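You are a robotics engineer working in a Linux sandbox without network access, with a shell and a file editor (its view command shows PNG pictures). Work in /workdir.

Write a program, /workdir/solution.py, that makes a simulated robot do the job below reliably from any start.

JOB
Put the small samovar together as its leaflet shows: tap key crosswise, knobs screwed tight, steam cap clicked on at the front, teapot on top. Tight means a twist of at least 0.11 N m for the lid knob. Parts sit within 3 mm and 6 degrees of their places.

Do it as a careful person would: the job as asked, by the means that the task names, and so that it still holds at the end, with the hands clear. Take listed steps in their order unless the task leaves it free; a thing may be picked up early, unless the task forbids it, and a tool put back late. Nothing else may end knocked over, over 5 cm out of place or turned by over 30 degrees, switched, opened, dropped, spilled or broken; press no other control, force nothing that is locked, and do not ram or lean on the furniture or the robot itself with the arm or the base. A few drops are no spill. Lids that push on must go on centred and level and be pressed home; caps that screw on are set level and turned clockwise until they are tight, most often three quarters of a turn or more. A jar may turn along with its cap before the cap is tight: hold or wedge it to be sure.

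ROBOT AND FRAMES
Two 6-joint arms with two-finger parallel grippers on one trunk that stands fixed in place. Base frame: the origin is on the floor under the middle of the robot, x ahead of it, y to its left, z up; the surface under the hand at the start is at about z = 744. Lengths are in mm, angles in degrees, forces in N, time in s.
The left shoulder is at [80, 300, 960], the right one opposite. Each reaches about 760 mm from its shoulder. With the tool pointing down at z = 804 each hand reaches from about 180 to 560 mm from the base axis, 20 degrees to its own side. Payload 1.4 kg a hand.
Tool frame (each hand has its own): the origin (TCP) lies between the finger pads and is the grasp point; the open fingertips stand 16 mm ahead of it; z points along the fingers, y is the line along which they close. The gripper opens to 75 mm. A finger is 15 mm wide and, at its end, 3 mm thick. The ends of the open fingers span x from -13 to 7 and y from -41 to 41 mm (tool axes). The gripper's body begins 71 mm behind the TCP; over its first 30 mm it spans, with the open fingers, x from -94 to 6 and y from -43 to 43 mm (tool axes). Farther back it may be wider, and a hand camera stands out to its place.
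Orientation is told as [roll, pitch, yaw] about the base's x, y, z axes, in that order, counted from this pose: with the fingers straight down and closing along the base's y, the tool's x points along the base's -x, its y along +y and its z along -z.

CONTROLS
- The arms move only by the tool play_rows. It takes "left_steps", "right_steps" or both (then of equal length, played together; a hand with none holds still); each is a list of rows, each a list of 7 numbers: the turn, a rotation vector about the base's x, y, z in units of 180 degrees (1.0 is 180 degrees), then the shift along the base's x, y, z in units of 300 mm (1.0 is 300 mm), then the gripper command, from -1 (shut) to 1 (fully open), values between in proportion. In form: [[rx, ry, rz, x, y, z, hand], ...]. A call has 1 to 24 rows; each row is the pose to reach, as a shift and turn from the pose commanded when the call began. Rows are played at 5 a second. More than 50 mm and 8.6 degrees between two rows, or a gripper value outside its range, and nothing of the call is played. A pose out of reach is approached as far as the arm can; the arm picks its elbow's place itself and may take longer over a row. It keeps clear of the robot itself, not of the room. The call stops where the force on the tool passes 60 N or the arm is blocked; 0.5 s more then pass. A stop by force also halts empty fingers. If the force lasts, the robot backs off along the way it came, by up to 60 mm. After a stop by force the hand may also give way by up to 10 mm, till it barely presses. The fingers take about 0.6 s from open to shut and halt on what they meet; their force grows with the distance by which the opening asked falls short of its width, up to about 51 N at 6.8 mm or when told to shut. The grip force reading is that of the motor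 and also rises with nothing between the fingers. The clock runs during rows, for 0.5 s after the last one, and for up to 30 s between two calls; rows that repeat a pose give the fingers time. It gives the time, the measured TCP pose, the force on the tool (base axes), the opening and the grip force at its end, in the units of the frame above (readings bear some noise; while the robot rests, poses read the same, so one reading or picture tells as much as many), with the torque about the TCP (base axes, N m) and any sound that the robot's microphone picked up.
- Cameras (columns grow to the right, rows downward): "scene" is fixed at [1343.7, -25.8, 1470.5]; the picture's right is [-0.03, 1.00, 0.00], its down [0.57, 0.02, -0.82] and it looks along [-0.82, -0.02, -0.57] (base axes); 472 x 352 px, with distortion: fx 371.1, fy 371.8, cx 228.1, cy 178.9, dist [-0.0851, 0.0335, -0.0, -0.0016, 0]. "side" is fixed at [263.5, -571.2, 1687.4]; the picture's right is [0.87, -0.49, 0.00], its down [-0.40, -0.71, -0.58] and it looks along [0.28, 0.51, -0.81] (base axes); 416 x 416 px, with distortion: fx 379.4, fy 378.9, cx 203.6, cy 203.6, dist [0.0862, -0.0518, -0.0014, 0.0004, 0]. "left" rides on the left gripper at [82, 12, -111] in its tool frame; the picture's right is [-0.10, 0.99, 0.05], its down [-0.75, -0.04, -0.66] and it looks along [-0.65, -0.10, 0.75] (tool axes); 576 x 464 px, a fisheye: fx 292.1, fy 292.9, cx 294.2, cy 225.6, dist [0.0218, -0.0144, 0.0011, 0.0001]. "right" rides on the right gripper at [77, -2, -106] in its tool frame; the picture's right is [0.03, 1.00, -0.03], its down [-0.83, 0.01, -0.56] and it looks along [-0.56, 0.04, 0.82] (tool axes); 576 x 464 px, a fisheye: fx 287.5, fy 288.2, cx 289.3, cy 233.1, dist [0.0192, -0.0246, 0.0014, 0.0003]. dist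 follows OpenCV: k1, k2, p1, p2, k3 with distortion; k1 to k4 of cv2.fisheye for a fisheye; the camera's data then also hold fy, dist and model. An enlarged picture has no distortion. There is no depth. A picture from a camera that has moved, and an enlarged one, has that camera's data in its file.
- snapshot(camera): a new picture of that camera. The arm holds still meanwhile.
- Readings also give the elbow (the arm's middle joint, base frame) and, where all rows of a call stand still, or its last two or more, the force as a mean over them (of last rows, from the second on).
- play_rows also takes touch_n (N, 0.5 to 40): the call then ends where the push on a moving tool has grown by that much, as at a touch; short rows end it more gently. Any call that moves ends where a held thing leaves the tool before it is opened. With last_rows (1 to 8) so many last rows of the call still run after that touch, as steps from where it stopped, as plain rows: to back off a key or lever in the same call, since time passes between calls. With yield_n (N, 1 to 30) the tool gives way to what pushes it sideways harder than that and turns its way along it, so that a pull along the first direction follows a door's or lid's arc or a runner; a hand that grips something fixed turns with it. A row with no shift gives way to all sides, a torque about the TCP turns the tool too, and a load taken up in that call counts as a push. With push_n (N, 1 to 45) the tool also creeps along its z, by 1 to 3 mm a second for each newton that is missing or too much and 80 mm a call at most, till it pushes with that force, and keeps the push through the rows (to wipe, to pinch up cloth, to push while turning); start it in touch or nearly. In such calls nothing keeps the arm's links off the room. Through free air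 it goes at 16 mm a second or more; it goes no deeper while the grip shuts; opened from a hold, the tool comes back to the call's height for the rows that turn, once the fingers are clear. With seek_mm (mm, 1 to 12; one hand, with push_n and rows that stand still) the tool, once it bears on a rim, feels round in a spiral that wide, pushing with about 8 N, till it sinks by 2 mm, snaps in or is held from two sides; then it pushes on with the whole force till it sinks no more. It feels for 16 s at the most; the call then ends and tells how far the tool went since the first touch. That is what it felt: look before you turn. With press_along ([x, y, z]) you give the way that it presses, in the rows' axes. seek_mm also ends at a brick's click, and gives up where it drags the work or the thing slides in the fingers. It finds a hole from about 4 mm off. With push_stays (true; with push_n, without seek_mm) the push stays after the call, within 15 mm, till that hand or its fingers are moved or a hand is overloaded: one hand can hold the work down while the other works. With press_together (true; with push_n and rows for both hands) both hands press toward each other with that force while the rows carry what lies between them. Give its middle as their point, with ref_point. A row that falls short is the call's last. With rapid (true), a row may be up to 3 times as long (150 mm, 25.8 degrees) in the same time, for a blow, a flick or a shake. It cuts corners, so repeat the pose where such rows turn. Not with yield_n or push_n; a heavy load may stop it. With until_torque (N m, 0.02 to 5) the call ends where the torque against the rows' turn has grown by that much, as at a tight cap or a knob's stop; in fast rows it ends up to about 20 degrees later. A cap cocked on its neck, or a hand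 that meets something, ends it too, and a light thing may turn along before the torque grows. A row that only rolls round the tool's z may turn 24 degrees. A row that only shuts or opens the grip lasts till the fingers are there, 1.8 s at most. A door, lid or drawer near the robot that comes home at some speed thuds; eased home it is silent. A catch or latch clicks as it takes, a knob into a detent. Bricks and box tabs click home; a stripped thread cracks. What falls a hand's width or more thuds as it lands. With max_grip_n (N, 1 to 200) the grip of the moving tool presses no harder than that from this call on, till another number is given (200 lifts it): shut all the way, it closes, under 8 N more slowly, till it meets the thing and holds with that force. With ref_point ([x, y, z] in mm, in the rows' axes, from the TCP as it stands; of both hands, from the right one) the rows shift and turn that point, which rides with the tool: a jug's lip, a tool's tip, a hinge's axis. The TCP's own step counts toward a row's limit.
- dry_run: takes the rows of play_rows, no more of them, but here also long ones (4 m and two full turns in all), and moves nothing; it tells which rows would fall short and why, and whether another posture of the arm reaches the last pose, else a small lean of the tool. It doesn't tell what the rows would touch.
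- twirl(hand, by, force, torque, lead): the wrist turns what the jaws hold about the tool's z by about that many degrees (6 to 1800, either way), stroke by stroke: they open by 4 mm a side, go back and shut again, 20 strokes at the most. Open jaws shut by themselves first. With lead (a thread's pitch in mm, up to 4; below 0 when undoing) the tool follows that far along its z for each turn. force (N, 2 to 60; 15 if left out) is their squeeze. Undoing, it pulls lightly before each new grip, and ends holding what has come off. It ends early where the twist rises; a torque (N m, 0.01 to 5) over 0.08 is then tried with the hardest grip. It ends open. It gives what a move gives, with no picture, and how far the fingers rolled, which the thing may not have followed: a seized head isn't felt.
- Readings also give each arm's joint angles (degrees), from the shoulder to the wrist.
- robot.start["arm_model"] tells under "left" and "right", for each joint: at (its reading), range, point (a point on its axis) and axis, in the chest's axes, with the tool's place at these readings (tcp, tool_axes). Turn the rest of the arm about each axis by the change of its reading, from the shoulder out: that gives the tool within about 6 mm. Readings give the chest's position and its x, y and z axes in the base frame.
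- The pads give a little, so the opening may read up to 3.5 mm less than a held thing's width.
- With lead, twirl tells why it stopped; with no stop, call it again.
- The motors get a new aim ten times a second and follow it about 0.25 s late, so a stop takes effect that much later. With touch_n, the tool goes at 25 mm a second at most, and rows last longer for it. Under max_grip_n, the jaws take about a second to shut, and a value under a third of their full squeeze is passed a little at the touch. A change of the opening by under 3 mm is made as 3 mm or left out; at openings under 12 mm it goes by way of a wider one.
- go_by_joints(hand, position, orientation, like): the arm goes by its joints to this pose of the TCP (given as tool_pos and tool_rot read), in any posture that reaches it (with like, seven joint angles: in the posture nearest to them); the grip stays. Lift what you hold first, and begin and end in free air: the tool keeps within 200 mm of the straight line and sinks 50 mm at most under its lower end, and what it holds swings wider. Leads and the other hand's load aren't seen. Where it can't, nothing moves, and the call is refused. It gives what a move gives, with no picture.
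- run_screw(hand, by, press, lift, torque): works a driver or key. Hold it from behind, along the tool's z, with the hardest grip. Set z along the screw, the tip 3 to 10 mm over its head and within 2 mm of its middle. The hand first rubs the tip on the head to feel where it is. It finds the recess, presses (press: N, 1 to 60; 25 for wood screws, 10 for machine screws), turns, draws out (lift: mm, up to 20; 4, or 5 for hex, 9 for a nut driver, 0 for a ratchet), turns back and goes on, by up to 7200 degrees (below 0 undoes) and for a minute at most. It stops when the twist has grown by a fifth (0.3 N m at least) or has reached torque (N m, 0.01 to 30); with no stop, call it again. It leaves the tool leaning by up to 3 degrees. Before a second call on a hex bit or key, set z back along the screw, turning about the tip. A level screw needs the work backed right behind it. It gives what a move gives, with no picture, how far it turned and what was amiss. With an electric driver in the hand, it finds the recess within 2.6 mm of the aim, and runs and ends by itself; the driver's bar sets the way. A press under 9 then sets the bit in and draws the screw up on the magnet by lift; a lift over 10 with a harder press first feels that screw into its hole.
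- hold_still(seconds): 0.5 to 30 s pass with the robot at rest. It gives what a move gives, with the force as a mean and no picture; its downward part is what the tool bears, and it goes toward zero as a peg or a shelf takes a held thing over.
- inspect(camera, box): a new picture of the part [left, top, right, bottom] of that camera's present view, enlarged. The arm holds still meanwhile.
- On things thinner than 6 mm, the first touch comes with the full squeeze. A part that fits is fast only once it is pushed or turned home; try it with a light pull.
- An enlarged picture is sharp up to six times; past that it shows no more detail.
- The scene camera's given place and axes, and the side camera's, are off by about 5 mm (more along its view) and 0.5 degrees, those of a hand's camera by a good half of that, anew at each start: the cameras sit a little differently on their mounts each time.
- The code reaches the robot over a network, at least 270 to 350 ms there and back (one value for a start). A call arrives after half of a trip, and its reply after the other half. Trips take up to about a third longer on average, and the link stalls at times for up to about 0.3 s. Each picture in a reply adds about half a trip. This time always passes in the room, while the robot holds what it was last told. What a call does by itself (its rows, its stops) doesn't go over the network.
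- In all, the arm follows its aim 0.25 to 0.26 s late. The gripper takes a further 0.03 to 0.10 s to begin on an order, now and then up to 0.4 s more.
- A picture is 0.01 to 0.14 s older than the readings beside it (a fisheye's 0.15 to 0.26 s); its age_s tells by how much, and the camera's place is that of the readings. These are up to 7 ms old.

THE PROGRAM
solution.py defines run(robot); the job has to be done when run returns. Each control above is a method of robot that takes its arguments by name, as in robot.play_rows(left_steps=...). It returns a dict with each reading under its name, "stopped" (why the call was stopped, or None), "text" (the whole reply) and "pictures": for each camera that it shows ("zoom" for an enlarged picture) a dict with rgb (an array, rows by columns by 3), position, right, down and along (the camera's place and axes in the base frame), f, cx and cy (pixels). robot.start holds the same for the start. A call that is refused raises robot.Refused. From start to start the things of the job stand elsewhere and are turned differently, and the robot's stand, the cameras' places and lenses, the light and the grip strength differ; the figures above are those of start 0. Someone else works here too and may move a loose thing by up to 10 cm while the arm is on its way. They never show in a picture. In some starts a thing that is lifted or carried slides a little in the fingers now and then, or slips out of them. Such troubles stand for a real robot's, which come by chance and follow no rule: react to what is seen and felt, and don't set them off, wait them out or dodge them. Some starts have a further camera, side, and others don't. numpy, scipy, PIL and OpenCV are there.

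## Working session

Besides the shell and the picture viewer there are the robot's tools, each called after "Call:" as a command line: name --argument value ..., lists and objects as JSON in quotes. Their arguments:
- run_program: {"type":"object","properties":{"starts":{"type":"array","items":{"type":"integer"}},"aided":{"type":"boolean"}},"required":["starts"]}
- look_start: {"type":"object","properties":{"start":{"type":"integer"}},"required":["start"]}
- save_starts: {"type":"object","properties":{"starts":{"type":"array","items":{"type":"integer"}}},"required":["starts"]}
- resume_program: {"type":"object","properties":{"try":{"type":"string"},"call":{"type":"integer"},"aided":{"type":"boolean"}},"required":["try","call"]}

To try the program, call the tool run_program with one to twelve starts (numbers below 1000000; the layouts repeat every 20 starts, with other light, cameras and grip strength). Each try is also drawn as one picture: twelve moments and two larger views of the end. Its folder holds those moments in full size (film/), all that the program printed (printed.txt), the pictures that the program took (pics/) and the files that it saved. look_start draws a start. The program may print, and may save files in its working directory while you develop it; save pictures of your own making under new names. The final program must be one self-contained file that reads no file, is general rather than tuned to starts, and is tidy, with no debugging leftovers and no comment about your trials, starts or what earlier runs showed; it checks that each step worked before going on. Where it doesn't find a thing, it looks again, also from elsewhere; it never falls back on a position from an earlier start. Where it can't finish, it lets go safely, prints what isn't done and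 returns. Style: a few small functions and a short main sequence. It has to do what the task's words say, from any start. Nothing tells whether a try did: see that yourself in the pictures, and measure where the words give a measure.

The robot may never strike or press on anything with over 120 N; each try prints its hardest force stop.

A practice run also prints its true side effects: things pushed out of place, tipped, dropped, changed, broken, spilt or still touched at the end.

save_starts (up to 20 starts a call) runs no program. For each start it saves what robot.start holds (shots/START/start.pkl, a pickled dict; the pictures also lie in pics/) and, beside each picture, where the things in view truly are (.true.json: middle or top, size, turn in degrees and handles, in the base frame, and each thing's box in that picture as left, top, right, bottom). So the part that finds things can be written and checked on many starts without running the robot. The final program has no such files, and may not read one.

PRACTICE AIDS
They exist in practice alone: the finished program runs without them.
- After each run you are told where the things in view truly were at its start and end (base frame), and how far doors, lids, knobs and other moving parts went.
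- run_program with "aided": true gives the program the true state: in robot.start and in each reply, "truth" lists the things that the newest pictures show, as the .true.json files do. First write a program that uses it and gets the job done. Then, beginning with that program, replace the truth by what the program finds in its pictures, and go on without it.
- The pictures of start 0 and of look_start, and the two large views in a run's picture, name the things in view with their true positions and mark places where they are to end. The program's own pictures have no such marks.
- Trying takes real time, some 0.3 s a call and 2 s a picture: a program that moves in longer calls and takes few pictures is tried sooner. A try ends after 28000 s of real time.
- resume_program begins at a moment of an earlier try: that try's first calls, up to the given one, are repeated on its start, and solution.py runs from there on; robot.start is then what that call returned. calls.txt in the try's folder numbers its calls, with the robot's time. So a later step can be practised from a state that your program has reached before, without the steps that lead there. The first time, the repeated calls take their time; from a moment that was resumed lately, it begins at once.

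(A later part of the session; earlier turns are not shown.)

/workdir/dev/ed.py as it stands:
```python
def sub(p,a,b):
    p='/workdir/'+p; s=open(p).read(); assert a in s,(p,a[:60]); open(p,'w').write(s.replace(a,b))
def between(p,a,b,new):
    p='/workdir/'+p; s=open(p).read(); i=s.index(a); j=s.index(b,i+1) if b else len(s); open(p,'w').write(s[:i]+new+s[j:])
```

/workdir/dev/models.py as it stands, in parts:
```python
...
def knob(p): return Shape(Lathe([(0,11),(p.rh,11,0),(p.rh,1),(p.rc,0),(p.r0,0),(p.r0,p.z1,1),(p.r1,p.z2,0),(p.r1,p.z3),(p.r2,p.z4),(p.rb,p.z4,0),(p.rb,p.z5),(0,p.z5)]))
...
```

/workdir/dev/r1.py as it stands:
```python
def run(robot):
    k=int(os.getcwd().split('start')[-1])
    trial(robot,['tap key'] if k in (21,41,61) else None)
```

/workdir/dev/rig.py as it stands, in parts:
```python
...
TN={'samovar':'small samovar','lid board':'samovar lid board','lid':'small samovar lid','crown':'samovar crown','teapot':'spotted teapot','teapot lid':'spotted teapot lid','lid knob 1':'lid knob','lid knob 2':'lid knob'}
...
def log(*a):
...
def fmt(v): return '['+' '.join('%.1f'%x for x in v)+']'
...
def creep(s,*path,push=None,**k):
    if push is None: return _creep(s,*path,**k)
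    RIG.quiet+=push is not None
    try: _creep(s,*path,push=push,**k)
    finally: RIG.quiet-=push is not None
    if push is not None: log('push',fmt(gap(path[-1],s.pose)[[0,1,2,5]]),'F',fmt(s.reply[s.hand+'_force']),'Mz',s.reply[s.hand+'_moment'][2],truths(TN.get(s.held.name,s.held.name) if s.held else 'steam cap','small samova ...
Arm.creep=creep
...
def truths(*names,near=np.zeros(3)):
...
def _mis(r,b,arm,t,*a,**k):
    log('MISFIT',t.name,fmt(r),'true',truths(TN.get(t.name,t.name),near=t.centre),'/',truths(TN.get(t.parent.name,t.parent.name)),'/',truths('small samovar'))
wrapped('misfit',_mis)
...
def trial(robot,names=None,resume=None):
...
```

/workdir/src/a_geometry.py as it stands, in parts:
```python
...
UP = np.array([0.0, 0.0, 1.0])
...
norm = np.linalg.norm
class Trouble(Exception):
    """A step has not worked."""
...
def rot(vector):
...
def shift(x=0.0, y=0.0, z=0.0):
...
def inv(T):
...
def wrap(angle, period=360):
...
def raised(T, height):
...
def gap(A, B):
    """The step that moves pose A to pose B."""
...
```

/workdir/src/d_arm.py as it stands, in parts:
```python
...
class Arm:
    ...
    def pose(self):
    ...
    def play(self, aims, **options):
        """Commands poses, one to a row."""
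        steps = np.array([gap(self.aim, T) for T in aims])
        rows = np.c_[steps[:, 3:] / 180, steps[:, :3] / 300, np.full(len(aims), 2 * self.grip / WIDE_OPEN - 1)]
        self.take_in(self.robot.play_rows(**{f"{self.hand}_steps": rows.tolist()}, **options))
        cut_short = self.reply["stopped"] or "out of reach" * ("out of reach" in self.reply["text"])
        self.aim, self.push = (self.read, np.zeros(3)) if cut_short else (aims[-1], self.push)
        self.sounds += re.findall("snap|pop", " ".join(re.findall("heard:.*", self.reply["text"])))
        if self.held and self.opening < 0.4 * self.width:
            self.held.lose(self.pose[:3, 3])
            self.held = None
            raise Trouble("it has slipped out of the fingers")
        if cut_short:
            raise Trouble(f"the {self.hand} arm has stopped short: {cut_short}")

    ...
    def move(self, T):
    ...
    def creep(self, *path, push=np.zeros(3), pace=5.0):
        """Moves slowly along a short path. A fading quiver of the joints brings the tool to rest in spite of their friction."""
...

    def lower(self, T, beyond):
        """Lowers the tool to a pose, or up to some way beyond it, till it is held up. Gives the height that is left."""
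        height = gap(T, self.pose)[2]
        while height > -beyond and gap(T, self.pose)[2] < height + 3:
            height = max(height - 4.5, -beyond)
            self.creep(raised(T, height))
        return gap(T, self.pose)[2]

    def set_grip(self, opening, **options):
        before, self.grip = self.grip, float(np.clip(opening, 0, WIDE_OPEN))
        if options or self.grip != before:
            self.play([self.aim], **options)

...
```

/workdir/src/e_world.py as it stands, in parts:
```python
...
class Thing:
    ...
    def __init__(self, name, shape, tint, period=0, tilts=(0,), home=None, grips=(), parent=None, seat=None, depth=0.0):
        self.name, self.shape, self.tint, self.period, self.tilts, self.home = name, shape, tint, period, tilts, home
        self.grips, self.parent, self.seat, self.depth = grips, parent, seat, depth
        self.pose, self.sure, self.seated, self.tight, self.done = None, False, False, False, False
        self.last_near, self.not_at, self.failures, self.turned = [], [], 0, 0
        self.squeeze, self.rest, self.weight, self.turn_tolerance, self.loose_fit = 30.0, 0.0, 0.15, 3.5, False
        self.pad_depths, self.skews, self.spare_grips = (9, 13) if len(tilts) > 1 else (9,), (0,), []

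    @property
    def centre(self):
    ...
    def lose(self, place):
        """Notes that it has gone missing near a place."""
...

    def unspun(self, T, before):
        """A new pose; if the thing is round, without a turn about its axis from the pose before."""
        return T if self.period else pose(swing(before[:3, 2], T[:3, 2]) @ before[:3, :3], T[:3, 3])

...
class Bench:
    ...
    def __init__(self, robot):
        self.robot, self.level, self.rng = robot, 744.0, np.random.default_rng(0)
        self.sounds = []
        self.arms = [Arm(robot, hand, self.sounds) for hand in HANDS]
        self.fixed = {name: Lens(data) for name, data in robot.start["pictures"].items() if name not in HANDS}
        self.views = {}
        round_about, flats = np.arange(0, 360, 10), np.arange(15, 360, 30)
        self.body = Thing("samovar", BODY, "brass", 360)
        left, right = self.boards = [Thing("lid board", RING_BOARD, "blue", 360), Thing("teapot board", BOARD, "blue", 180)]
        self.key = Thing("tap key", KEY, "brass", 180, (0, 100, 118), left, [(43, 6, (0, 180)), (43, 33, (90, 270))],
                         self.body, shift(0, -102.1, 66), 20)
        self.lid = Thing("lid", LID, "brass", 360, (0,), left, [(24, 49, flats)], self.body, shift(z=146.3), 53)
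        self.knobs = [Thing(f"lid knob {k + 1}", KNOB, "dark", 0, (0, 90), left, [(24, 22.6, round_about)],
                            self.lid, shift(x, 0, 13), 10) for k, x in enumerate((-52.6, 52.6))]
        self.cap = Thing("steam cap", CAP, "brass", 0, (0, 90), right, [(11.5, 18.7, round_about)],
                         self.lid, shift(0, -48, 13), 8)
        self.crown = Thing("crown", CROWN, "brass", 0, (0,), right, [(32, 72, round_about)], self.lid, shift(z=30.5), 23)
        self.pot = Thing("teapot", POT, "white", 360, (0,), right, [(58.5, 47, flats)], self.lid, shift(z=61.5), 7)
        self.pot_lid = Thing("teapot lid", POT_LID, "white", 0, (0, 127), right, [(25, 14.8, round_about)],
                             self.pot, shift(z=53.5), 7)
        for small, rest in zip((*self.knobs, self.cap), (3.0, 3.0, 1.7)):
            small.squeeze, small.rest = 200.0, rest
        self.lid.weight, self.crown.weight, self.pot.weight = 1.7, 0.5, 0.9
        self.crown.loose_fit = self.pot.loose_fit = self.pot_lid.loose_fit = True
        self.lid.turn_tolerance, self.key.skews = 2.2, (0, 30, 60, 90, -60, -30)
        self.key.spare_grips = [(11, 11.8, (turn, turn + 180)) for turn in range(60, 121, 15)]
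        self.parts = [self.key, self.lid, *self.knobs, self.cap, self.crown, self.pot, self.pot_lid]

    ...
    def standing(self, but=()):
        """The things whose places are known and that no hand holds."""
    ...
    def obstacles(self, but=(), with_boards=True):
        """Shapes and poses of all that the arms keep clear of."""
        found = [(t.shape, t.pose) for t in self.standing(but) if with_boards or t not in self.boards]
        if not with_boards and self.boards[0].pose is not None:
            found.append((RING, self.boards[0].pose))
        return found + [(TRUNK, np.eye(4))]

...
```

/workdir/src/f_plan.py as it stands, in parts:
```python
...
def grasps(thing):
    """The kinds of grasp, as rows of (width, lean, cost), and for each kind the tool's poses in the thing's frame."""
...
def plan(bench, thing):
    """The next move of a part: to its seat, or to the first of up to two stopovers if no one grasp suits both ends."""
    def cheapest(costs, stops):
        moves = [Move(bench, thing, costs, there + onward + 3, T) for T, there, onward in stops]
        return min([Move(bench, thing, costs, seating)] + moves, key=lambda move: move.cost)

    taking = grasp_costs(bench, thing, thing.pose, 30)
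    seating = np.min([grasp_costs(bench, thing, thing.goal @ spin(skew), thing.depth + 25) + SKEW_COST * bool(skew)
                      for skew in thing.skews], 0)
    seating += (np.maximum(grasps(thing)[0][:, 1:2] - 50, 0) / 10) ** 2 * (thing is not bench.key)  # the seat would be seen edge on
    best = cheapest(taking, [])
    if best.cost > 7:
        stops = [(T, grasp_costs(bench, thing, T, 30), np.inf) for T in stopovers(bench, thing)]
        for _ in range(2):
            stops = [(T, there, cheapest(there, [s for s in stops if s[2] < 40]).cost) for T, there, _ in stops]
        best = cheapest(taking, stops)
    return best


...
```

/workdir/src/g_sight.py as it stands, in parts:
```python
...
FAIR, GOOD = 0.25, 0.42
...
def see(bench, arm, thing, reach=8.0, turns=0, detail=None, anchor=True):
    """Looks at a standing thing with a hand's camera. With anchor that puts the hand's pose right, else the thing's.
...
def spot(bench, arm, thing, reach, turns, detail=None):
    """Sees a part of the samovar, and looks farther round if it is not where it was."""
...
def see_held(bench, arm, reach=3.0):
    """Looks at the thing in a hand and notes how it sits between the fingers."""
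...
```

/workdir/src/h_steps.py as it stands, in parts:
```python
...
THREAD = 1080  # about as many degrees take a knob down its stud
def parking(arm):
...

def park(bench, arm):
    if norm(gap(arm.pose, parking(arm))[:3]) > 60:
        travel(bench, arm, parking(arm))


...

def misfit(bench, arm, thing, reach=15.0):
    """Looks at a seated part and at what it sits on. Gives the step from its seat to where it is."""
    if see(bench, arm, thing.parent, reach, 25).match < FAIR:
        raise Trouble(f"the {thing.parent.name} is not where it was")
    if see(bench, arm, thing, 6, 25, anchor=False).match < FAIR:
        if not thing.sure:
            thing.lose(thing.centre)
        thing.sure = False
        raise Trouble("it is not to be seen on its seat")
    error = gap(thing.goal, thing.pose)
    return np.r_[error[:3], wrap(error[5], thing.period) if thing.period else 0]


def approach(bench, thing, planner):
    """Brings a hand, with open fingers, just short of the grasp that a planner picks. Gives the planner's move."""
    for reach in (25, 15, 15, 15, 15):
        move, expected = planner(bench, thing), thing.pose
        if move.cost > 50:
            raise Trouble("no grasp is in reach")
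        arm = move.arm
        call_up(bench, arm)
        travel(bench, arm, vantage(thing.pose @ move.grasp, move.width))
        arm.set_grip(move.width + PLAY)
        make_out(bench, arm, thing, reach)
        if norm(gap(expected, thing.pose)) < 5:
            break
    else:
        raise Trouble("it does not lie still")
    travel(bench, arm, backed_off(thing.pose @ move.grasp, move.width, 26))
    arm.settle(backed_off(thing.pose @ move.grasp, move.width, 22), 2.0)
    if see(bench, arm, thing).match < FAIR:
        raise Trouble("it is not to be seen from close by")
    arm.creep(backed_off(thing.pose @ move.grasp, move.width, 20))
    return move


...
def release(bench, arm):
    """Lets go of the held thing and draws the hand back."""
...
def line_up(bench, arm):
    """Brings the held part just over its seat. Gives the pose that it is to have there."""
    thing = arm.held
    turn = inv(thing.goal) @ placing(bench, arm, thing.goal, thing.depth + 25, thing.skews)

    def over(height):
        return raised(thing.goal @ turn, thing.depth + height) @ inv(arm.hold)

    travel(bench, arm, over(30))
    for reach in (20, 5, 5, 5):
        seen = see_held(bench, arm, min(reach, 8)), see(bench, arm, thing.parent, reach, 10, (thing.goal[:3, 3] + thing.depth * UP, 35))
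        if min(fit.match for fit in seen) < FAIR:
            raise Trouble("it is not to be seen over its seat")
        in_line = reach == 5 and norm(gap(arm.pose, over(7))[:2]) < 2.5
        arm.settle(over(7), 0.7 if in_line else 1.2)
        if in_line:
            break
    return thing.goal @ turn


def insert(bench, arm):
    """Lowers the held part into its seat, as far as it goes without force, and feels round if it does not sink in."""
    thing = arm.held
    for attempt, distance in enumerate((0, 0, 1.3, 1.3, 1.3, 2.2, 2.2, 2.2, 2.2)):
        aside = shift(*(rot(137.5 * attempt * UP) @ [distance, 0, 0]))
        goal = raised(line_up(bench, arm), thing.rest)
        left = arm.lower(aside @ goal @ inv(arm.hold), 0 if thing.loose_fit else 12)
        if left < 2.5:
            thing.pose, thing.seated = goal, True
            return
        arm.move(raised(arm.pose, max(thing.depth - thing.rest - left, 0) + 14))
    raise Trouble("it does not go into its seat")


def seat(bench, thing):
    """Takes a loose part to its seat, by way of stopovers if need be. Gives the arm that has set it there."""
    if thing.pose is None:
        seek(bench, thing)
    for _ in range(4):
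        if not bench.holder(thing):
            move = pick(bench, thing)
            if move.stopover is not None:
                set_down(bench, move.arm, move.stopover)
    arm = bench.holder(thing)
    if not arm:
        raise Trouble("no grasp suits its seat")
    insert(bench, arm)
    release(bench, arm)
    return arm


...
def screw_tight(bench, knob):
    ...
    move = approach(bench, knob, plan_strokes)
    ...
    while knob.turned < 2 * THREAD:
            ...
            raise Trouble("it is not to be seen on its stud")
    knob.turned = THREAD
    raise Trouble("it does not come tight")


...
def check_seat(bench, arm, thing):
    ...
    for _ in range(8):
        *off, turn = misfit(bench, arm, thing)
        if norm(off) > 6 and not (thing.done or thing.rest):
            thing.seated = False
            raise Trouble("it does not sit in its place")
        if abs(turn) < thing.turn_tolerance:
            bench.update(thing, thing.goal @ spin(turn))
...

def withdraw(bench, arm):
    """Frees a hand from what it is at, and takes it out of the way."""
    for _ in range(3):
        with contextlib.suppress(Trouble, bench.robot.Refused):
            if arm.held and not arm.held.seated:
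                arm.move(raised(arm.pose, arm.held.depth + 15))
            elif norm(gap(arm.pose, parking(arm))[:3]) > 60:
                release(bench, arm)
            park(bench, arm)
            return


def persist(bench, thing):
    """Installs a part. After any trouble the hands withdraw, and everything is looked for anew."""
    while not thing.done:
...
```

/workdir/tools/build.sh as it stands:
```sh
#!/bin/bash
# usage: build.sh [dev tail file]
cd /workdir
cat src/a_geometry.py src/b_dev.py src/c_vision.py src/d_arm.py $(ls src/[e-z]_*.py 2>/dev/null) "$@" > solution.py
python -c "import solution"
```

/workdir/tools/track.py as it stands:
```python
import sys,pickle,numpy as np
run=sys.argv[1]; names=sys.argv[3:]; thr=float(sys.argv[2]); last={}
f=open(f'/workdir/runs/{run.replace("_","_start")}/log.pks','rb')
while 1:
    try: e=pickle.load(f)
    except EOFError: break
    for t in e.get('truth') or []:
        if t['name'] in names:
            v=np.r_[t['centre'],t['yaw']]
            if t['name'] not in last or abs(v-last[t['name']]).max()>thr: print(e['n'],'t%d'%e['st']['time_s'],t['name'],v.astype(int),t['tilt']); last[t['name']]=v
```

View /tmp/o.jpg

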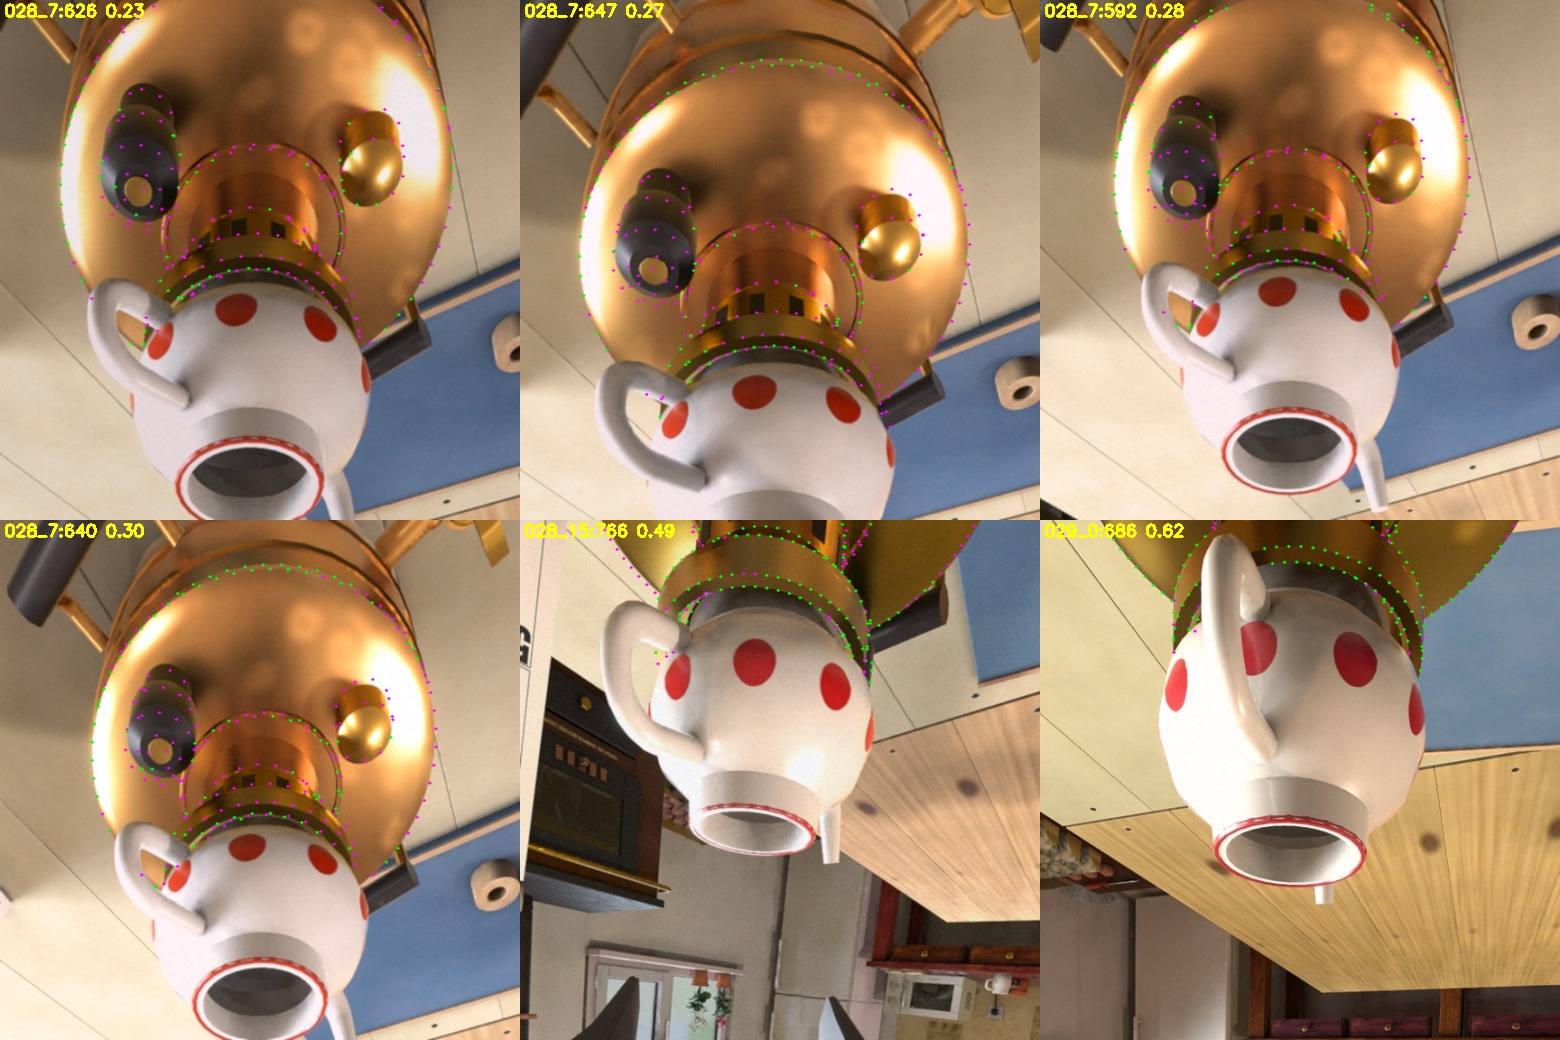

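```bash
cd /workdir/dev && python - <<'EOF'
from ed import *
sub('src/f_plan.py','''    seating += (np.maximum(grasps(thing)[0][:, 1:2] - 50, 0) / 10) ** 2 * (thing is not bench.key)  # the seat would be seen edge on
''','''    seating += (np.maximum(grasps(thing)[0][:, 1:2] - thing.viewing_lean, 0) / 10) ** 2
''')
sub('src/e_world.py','''        self.pad_depths, self.skews, self.spare_grips = (9, 13) if len(tilts) > 1 else (9,), (0,), []
''','''        self.pad_depths, self.skews, self.spare_grips = (9, 13) if len(tilts) > 1 else (9,), (0,), []
        self.viewing_lean = 50
''')
sub('src/e_world.py','''        self.key.spare_grips =''','''        self.key.viewing_lean, self.pot.viewing_lean = 130, 35
        self.key.spare_grips =''')
sub('src/e_world.py','''    def unspun(''','''    def slip(self, place):
        """Notes that it has fallen from a place. Over its seat, it may have dropped into it."""
        self.lose(place)
        if norm((place - self.goal[:3, 3])[:2]) < 12:
            self.pose, self.seated = self.goal, True

    def unspun(''')
sub('src/d_arm.py','''        if self.held and self.opening < 0.4 * self.width:
            self.held.lose(self.pose[:3, 3])
''','''        if self.held and (self.opening < 0.4 * self.width or "left the tool" in cut_short):
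            self.held.slip((self.pose @ self.hold)[:3, 3])
''')
sub('src/d_arm.py','''    def lower(self, T, beyond):''','''    def lower(self, T, beyond=0.0):''')
sub('src/d_arm.py','''    def set_grip(''','''    def rub(self, T, radius):
        """Pushes down lightly while the tool spirals out from a pose and back to it."""
        spiral = [shift(*(rot(a * UP) @ [radius * np.sin(np.radians(a / 4)), 0, 0])) @ T for a in range(0, 721, 30)]
        self.creep(*spiral, push=-2.5 * UP, pace=1.2)

    def set_grip(''')
between('src/h_steps.py','def misfit(','def approach(','''def misfit(bench, arm, thing, reach=15.0):
    """Looks at a seated part and at what it sits on. Gives the step from its seat to where it is."""
    spot(bench, arm, thing.parent, reach, 25)
    looks = [(6, 25), (15, 180)][not thing.sure:]
    if not any(see(bench, arm, thing, *look, anchor=False).match > FAIR for look in looks):
        if not thing.sure:
            thing.lose(thing.centre)
        thing.sure = False
        raise Trouble("it is not to be seen on its seat")
    error = gap(thing.goal, thing.pose)
    return np.r_[error[:3], wrap(error[5], thing.period) if thing.period else 0]


''')
between('src/h_steps.py','    for reach in (20, 5, 5, 5):','        in_line = reach == 5','''    for reach, turns in [(20, 10)] + 3 * [(5, 0)]:
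        if see_held(bench, arm, 8).match < FAIR and see_held(bench, arm, 15).match < FAIR:
            raise Trouble("it is not to be seen between the fingers")
        spot(bench, arm, thing.parent, reach, turns, (thing.goal[:3, 3] + thing.depth * UP, 35))
''')
between('src/h_steps.py','def insert(','def seat(','''def sink(arm, tool):
    """Lowers the held part till the tool is at a pose, rubbing it round where it is held up. Gives the height left."""
    left, before = arm.lower(tool), np.inf
    while 2.5 < left < before - 1.5:
        arm.rub(raised(tool, left), 2.5)
        left, before = gap(tool, arm.pose)[2], left
        if left < before - 1.5:
            left = arm.lower(tool)
    if left < 4 and not arm.held.loose_fit:
        arm.rub(tool, 0)
    return gap(tool, arm.pose)[2]


def insert(bench, arm):
    """Sets the held part into its seat, as far as it goes without force."""
    thing = arm.held
    for attempt, distance in enumerate((0, 0, 1.5, 1.5, 1.5, 2.5, 2.5, 2.5)):
        aside = shift(*(rot(137.5 * attempt * UP) @ [distance, 0, 0]))
        goal = raised(line_up(bench, arm), thing.rest)
        left = sink(arm, aside @ goal @ inv(arm.hold))
        if left < 2.5:
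            thing.pose, thing.seated = goal, True
            return
        arm.move(raised(arm.pose, max(thing.depth - thing.rest - left, 0) + 14))
    raise Trouble("it does not go into its seat")


''')
between('src/h_steps.py','def withdraw(','def persist(','''def withdraw(bench, arm):
    """Frees a hand from what it is at, and takes it out of the way."""
    for attempt in range(4):
        with contextlib.suppress(Trouble, bench.robot.Refused):
            if parked(arm):
                return
            if attempt % 2 or arm.held and not arm.held.seated:
                arm.move(raised(arm.pose, arm.held.depth + 15 if arm.held else 40))
            elif attempt == 0:
                release(bench, arm)
            park(bench, arm)


''')
sub('src/h_steps.py','''def park(bench, arm):
    if norm(gap(arm.pose, parking(arm))[:3]) > 60:
''','''def parked(arm):
    return norm(gap(arm.pose, parking(arm))[:3]) < 60


def park(bench, arm):
    if not parked(arm):
''')
sub('dev/rig.py',"truths(TN.get(s.held.name,s.held.name) if s.held else 'steam cap'","truths(TN.get(s.held.name,s.held.name) if s.held else 'steam cap'")
EOF
grep -n "cut_short" ../src/d_arm.py; sed -n 76,90p ../runs/029_start9/trace.txt | cut -c1-200; cd ..; python tools/track.py 029_9 3 'small samovar lid' | tail -4;  python tools/track.py 029_5 2 'spotted teapot' | tail -5; python tools/steps.py 029_5 right 713 718 'spotted teapot'
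```

```text
149:        cut_short = self.reply["stopped"] or "out of reach" * ("out of reach" in self.reply["text"])
150:        self.aim, self.push = (self.read, np.zeros(3)) if cut_short else (aims[-1], self.push)
152:        if self.held and (self.opening < 0.4 * self.width or "left the tool" in cut_short):
156:        if cut_short:
157:            raise Trouble(f"the {self.hand} arm has stopped short: {cut_short}")
 99      see l samovar 0.45/226 off [1.2 -5.2 -5.8] slack [0.4 3.5 -0.7 0.8] err[-10.4 -4.7 3.5] yaw1 tilt0/0
103      settle l x4 left [-0.0 0.3 -0.2 -0.1 -0.1 0.2] sag [1.0 -1.8 2.4] 
106      TROUBLE the left arm has stopped short: stopped in row 6 (left hand): the held thing left the tool; the commanded pose is now the measured one stopped in row 6 (left hand): the held thing lef
106    PRINT lid: the left arm has stopped short: stopped in row 6 (left hand): the held thing left the tool; the commanded pose is now the measured one
107      TROUBLE it has slipped out of the fingers None
108      play l 5 [3.8 -1.0 20.5 -1.8 -1.0 -0.3]  g0 -> open 0.3 F [-4.4 7.3 -4.3] Mz 0.05
109      TROUBLE the left arm has stopped short: out of reach None
110      TROUBLE the left arm has stopped short: out of reach None
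110    withdrawn left
110    withdrawn right
114      samovar err[-9.8 -6.1 3.7] yaw0 tilt0/0 level 728.6
116      lid board err[-9.6 -10.5 -1.4] yaw1 tilt0/0
118      teapot board err[-8.5 -4.0 -1.4] yaw-0 tilt0/0
122      find lid 0.09 err[153.2 431.6 -146.9] yaw69 tilt0/0
123      find teapot 0.55 err[-9.2 -7.4 -1.4] yaw-0 tilt0/0
92 t219 small samovar lid [356 -83 966  88] 0
96 t225 small samovar lid [359 -88 950  88] 1
105 t251 small samovar lid [361 -88 941  88] 0
106 t253 small samovar lid [360 -86 891  88] 0
709 t1831 spotted teapot [ 542 -190  982 -116] 1
713 t1837 spotted teapot [ 543 -189  988 -116] 0
714 t1840 spotted teapot [ 539 -190  975 -115] 0
736 t1879 spotted teapot [ 543 -192  975 -106] 0
793 t2008 spotted teapot [ 545 -194  975  -78] 0
713 16 at [0.0 0.0 0.0 0.0 0.0 0.0] o 45.2 F [-0.4 0.5 -0.7] | 543 -189 988 y-116 t0
714 15 at [0.2 -1.6 6.4 0.1 -1.0 0.1] o 0.0 F [-3.4 -0.7 -3.0] | 539 -190 975 y-115 t0
715 5 at [1.2 -1.3 28.5 0.6 -2.5 -0.3] o 0.0 F [-4.1 -1.3 -4.7] | 539 -190 975 y-115 t0
716 24 at [-18.2 -7.2 75.4 0.3 -1.5 0.1] o 0.0 F [1.2 -0.5 1.8] | 539 -190 975 y-115 t0
717 15 at [-300.9 -445.3 26.1 7.1 15.5 -83.0] o 0.0 F [-3.3 6.6 -5.6] | 539 -190 975 y-115 t0
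```

```bash
cd /workdir/dev && python - <<'EOF'
from ed import *
sub('src/h_steps.py','''    error = gap(thing.goal, thing.pose)
    return np.r_[error[:3], wrap(error[5], thing.period) if thing.period else 0]
''','''    error, fast = gap(thing.goal, thing.pose), thing.done or thing.rest and thing.sure
    if norm(error[:3]) > 6 + thing.rest and not fast:
        thing.seated, thing.sure = False, True
        raise Trouble("it does not sit in its place")
    return wrap(error[5], thing.period) if thing.period else 0
''')
sub('src/h_steps.py','Gives the step from its seat to where it is.','Gives the angle by which it is turned from its place.')
sub('src/h_steps.py','''        *off, turn = misfit(bench, arm, thing)
        if norm(off) > 6 and not (thing.done or thing.rest):
            thing.seated = False
            raise Trouble("it does not sit in its place")
''','''        turn = misfit(bench, arm, thing)
''')
sub('src/h_steps.py','''    knob.turned = THREAD
''','''    knob.turned, knob.sure = THREAD, False
''')
sub('src/e_world.py','''        if not with_boards and self.boards''','''        found += [(t.shape, t.goal) for t in self.parts if t.pose is None and t.last_near]
        if not with_boards and self.boards''')
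sub('dev/rig.py',"log('MISFIT',t.name,fmt(r),","log('MISFIT',t.name,fmt([*gap(t.goal,t.pose)[:3],r]),")
open('/workdir/dev/r1.py','w').write('''def run(robot):
    trial(robot)
''')
EOF
cd /workdir && tools/build.sh && cat dev/t_key1.py && cd dev && python t_key1.py && time python t_plan.py 0 | tail -15
```

```text
from t_plan import *
b=bench_from_truth(1); th=b.key; rng=np.random.default_rng(int(sys.argv[1])); n=0
while n<14:
    p=np.array([400,155,739.])+rng.uniform(-22,22,3)*[1,1,0]; turn=rng.uniform(0,360)
    for tilt in range(100,126,3):
        T=th.resting(tilt,turn,p)
        if S.distance_of(S.apply(T,th.shape.edges[:,:3])[None],np.zeros(len(th.shape.edges)),b.obstacles([th]))[0]>-0.3: break
    else: continue
    n+=1; th.pose=T; o=''
    for k in range(4):
        m=S.plan(b,th)
        if m.cost>50: o+='FAIL %.0f'%S.grasp_costs(b,th,th.pose,30).min(); break
        o+=f"{m.arm.hand[0]}{m.lean:.0f}w{m.width:.0f}/{m.cost:.0f}"+('>' if m.stopover is not None else '')
        if m.stopover is None: break
        th.pose=m.stopover
    print(p.round(),tilt,'axis %.0f'%S.heading(T[:,2]),o)Traceback (most recent call last):
  File "/workdir/dev/t_key1.py", line 2, in <module>
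    b=bench_from_truth(1); th=b.key; rng=np.random.default_rng(int(sys.argv[1])); n=0
                                                                   ~~~~~~~~^^^
IndexError: list index out of range
```

```bash
cd /workdir/dev && cat t_plan.py && (time python t_key1.py 0) 2>&1 | head -16 && time python t_plan.py 0 | cut -c1-220 | tail -12
```

```text
import os; os.environ['OPENBLAS_NUM_THREADS']='1'
import sys; sys.path.insert(0,'/workdir/dev'); sys.path.insert(0,'/workdir')
import solution as S, numpy as np, time, glob, pickle
from truth import truth
from t_find import Fake, TN
S.Arm.find_fingers=lambda s:None
def bench_from_truth(i,seed=0):
    b=S.Bench(Fake(i)); rng=np.random.default_rng(seed+i); T={}
    for j in range(i%20,60,20):
        for k,v in truth(j).items():
            if len(v)>len(T.get(k,[])): T[k]=v
    T.update({k:v for k,v in truth(i).items() if len(v)>=len(T[k])})
    b.level=T['small samovar'][0]['foot_top_z'][0]
    for th in [b.body,*b.boards,*b.parts]:
        if TN.get(th.name,th.name) not in T: continue
        L=T[TN.get(th.name,th.name)]; t=L[-1 if th is b.knobs[1] else 0]; c=np.array(t['centre'],float)
        if t['tilt']<5:
            R=S.rot(t['yaw']*S.UP); p=c-R@(th.shape.centre*[1,1,0]); p[2]=b.level+(t['foot_top_z'][0]-b.level>5)*9
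        else:
            R=S.rot(rng.uniform(0,360)*S.UP)@S.rot([t['tilt'],0,0]); p=c-R@th.shape.centre
            p[2]+=b.floor(c)-(th.shape.corners@R[2]+p[2]).min()
        th.pose=S.pose(R,p)
    return b
if __name__=='__main__':
  for i in range(int(sys.argv[1]),20,2):
    b=bench_from_truth(i); t0=time.time(); o=''
    for th in b.parts:
        if th.pose is None: continue
        o+=th.name[-5:].strip()+':'
        for k in range(3):
            m=S.plan(b,th)
            if m.cost>50: o+='FAIL'; break
            o+=f"{m.arm.hand[0]}{m.lean:.0f}/{m.cost:.0f}"+('>' if m.stopover is not None else '')
            if m.stopover is None: break
            th.pose=m.stopover
        o+=' '; th.pose=th.goal; th.seated=True
    print(i,o,'%.0fs'%(time.time()-t0),flush=True)
[406. 145. 739.] 103 axis -84 l-130w12/35>l75w33/19
[416. 134. 739.] 100 axis -27 l130w12/35>l75w33/20
[405. 150. 739.] 106 axis -97 l-120w12/34>l75w33/20
[403. 147. 739.] 100 axis 32 l75w12/28>l75w33/19
[417. 136. 739.] 100 axis -36 l130w12/37>l75w33/20
[398. 168. 739.] 118 axis -71 l130w12/30>l75w33/20
[396. 142. 739.] 100 axis 119 l-65w33/26
[391. 163. 739.] 121 axis -111 l100w12/29>l75w33/19
[394. 138. 739.] 100 axis -116 l100w12/32>l75w33/19
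[411. 155. 739.] 100 axis -167 l-120w12/31>l75w33/21
[379. 171. 739.] 118 axis -105 l80w12/28>l80w33/20
[399. 143. 739.] 100 axis -118 l-110w12/34>l75w33/20
[390. 157. 739.] 118 axis -115 l75w12/28>l80w33/20
[380. 165. 739.] 115 axis -80 l120w12/29>l75w33/19

real	1m4.802s
0 p key:l25/0 lid:l40/15>l50/6 nob 1:l-65/8 nob 2:l90/11>l60/4 m cap:l35/1 crown:r45/5 eapot:r55/6 t lid:r50/2  5s
2 p key:r25/0 lid:l45/17>r50/7 nob 1:r35/0 nob 2:r30/0 m cap:r20/1 crown:r35/5 eapot:r45/2 t lid:r45/2  2s
4 p key:r25/1 lid:r15/3 nob 1:l65/6 nob 2:l-45/9>r25/0 m cap:r-30/5 crown:r25/5 eapot:r35/2 t lid:r30/1  6s
6 p key:r20/0 lid:l20/4 nob 1:l20/0 nob 2:l55/4 m cap:r15/1 crown:r25/5 eapot:r35/5 t lid:l40/1  3s
8 p key:r25/1 lid:l0/12>r50/6 nob 1:l40/0 nob 2:l65/5 m cap:r15/1 crown:r25/5 eapot:r45/4 t lid:r35/1  2s
10 p key:l25/0 lid:l20/13>l40/6 nob 1:l60/5 nob 2:l65/5 m cap:l30/1 crown:r45/5 eapot:r15/6>l45/2 t lid:r50/2  3sTraceback (most recent call last):
  File "/workdir/dev/t_plan.py", line 31, in <module>
    m=S.plan(b,th)
  File "/workdir/solution.py", line 1149, in plan
    stops = [(T, grasp_costs(bench, thing, T, 30), np.inf) for T in stopovers(bench, thing)]
                                                                    ~~~~~~~~~^^^^^^^^^^^^^^
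  File "/workdir/solution.py", line 1129, in stopovers
    places = [np.r_[middle[:2], bench.floor(middle)]] if standing and thing.period == 360 else bench.free_places(thing)
                                                                                               ~~~~~~~~~~~~~~~~~^^^^^^^
  File "/workdir/solution.py", line 901, in free_places
    table = ConvexHull(np.vstack([apply(t.pose, t.shape.core.corners)[:, :2] for t in (self.body, *self.boards)])).equations
                                  ~~~~~^^^^^^^^^^^^^^^^^^^^^^^^^^^^^^
  File "/workdir/solution.py", line 62, in apply
    return np.asarray(points, float) @ T[:3, :3].T + T[:3, 3]
                                       ~^^^^^^^^
TypeError: 'NoneType' object is not subscriptable

real	0m21.640s
user	0m21.241s
sys	0m0.375s
```

```bash
cd /workdir/dev && python - <<'EOF'
from ed import *
sub('src/e_world.py',"for t in (self.body, *self.boards)])).equations","for t in self.standing(self.parts)])).equations")
sub('src/e_world.py',"self.key.viewing_lean, self.pot.viewing_lean = 130, 35","self.key.viewing_lean, self.lid.viewing_lean, self.pot.viewing_lean = 130, 60, 35")
EOF
cd /workdir && tools/build.sh && cd dev && (python t_plan.py 0 > /tmp/p0 & python t_plan.py 1 > /tmp/p1; wait; sort -n /tmp/p0 /tmp/p1 | cut -c1-200); cd .. && tools/build.sh dev/rig.py dev/r1.py
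```

```text
0 p key:l25/0 lid:l40/15>l50/6 nob 1:l-65/8 nob 2:l90/11>l60/4 m cap:l35/1 crown:r45/5 eapot:r55/6 t lid:r50/2  5s
1 p key:l90/28>l75/19 lid:l20/4 nob 1:l90/9>l55/2 nob 2:l60/5 m cap:r45/3 crown:r35/5 eapot:r15/6>r40/2 t lid:r45/2  9s
2 p key:r25/0 lid:l45/17>r50/7 nob 1:r35/0 nob 2:r30/0 m cap:r20/1 crown:r35/5 eapot:r45/2 t lid:r45/2  2s
3 p key:l25/0 lid:l25/5 nob 1:l65/7 nob 2:l30/0 m cap:l20/1 crown:r50/5 eapot:l40/1 t lid:l50/3  2s
4 p key:r25/1 lid:r15/3 nob 1:l65/6 nob 2:l-45/9>r25/0 m cap:r-30/5 crown:r25/5 eapot:r35/2 t lid:r30/1  6s
5 p key:r25/0 lid:l50/25>l40/15>r50/6 nob 1:r40/2 nob 2:r40/0 m cap:r20/1 crown:r30/5 eapot:r40/1 t lid:r40/2  2s
6 p key:r20/0 lid:l20/4 nob 1:l20/0 nob 2:l55/4 m cap:r15/1 crown:r25/5 eapot:r35/5 t lid:l40/1  3s
7 p key:l25/0 lid:l25/4 nob 1:l55/5 nob 2:r40/0 m cap:r15/1 crown:r25/5 eapot:r30/1 t lid:r35/1  3s
8 p key:r25/1 lid:l0/12>r50/6 nob 1:l40/0 nob 2:l65/5 m cap:r15/1 crown:r25/5 eapot:r45/4 t lid:r35/1  3s
9 p key:l40/1 lid:l25/5 nob 1:l-60/7 nob 2:l25/0 m cap:r15/2 crown:r25/5 eapot:r0/5>r25/1 t lid:r30/1  6s
10 p key:l25/0 lid:l20/13>l40/6 nob 1:l60/5 nob 2:l65/5 m cap:l30/1 crown:r45/5 eapot:r15/6>l45/2 t lid:r50/2  3s
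11 p key:l40/0 lid:r50/7 nob 1:r35/0 nob 2:r25/0 m cap:r20/1 crown:r30/5 eapot:r40/2 t lid:r45/2  2s
12 p key:r25/1 lid:r40/6 nob 1:l75/11 nob 2:r25/0 m cap:r15/1 crown:r25/5 eapot:r35/1 t lid:r35/1  2s
13 p key:r45/0 lid:l20/5 nob 1:l-70/7 nob 2:l-70/8 m cap:l15/1 crown:r40/7 eapot:r45/3 t lid:r50/2  7s
14 p key:l25/0 lid:l40/6 nob 1:r35/0 nob 2:r25/0 m cap:r15/1 crown:r25/5 eapot:r30/1 t lid:r30/1  3s
15 p key:r45/1 lid:l-30/9 nob 1:l25/0 nob 2:l35/0 m cap:l25/1 crown:r40/5 eapot:r45/3 t lid:l45/2  3s
16 p key:l25/0 lid:l25/14>l40/6 nob 1:l35/0 nob 2:l40/0 m cap:r30/1 crown:r25/5 eapot:r15/5>r35/1 t lid:r40/2  3s
17 p key:l25/0 lid:l30/5 nob 1:r35/0 nob 2:r25/0 m cap:r15/1 crown:r30/5 eapot:r15/5>r35/1 t lid:l50/2  3s
18 p key:l25/0 lid:l40/6 nob 1:r35/0 nob 2:r25/0 m cap:l30/2 crown:r30/5 eapot:r35/1 t lid:r35/1  3s
19 p key:r25/0 lid:l40/15>r50/7 nob 1:l55/3 nob 2:r35/0 m cap:r20/1 crown:r40/5 eapot:r45/5 t lid:r45/2  2s
```

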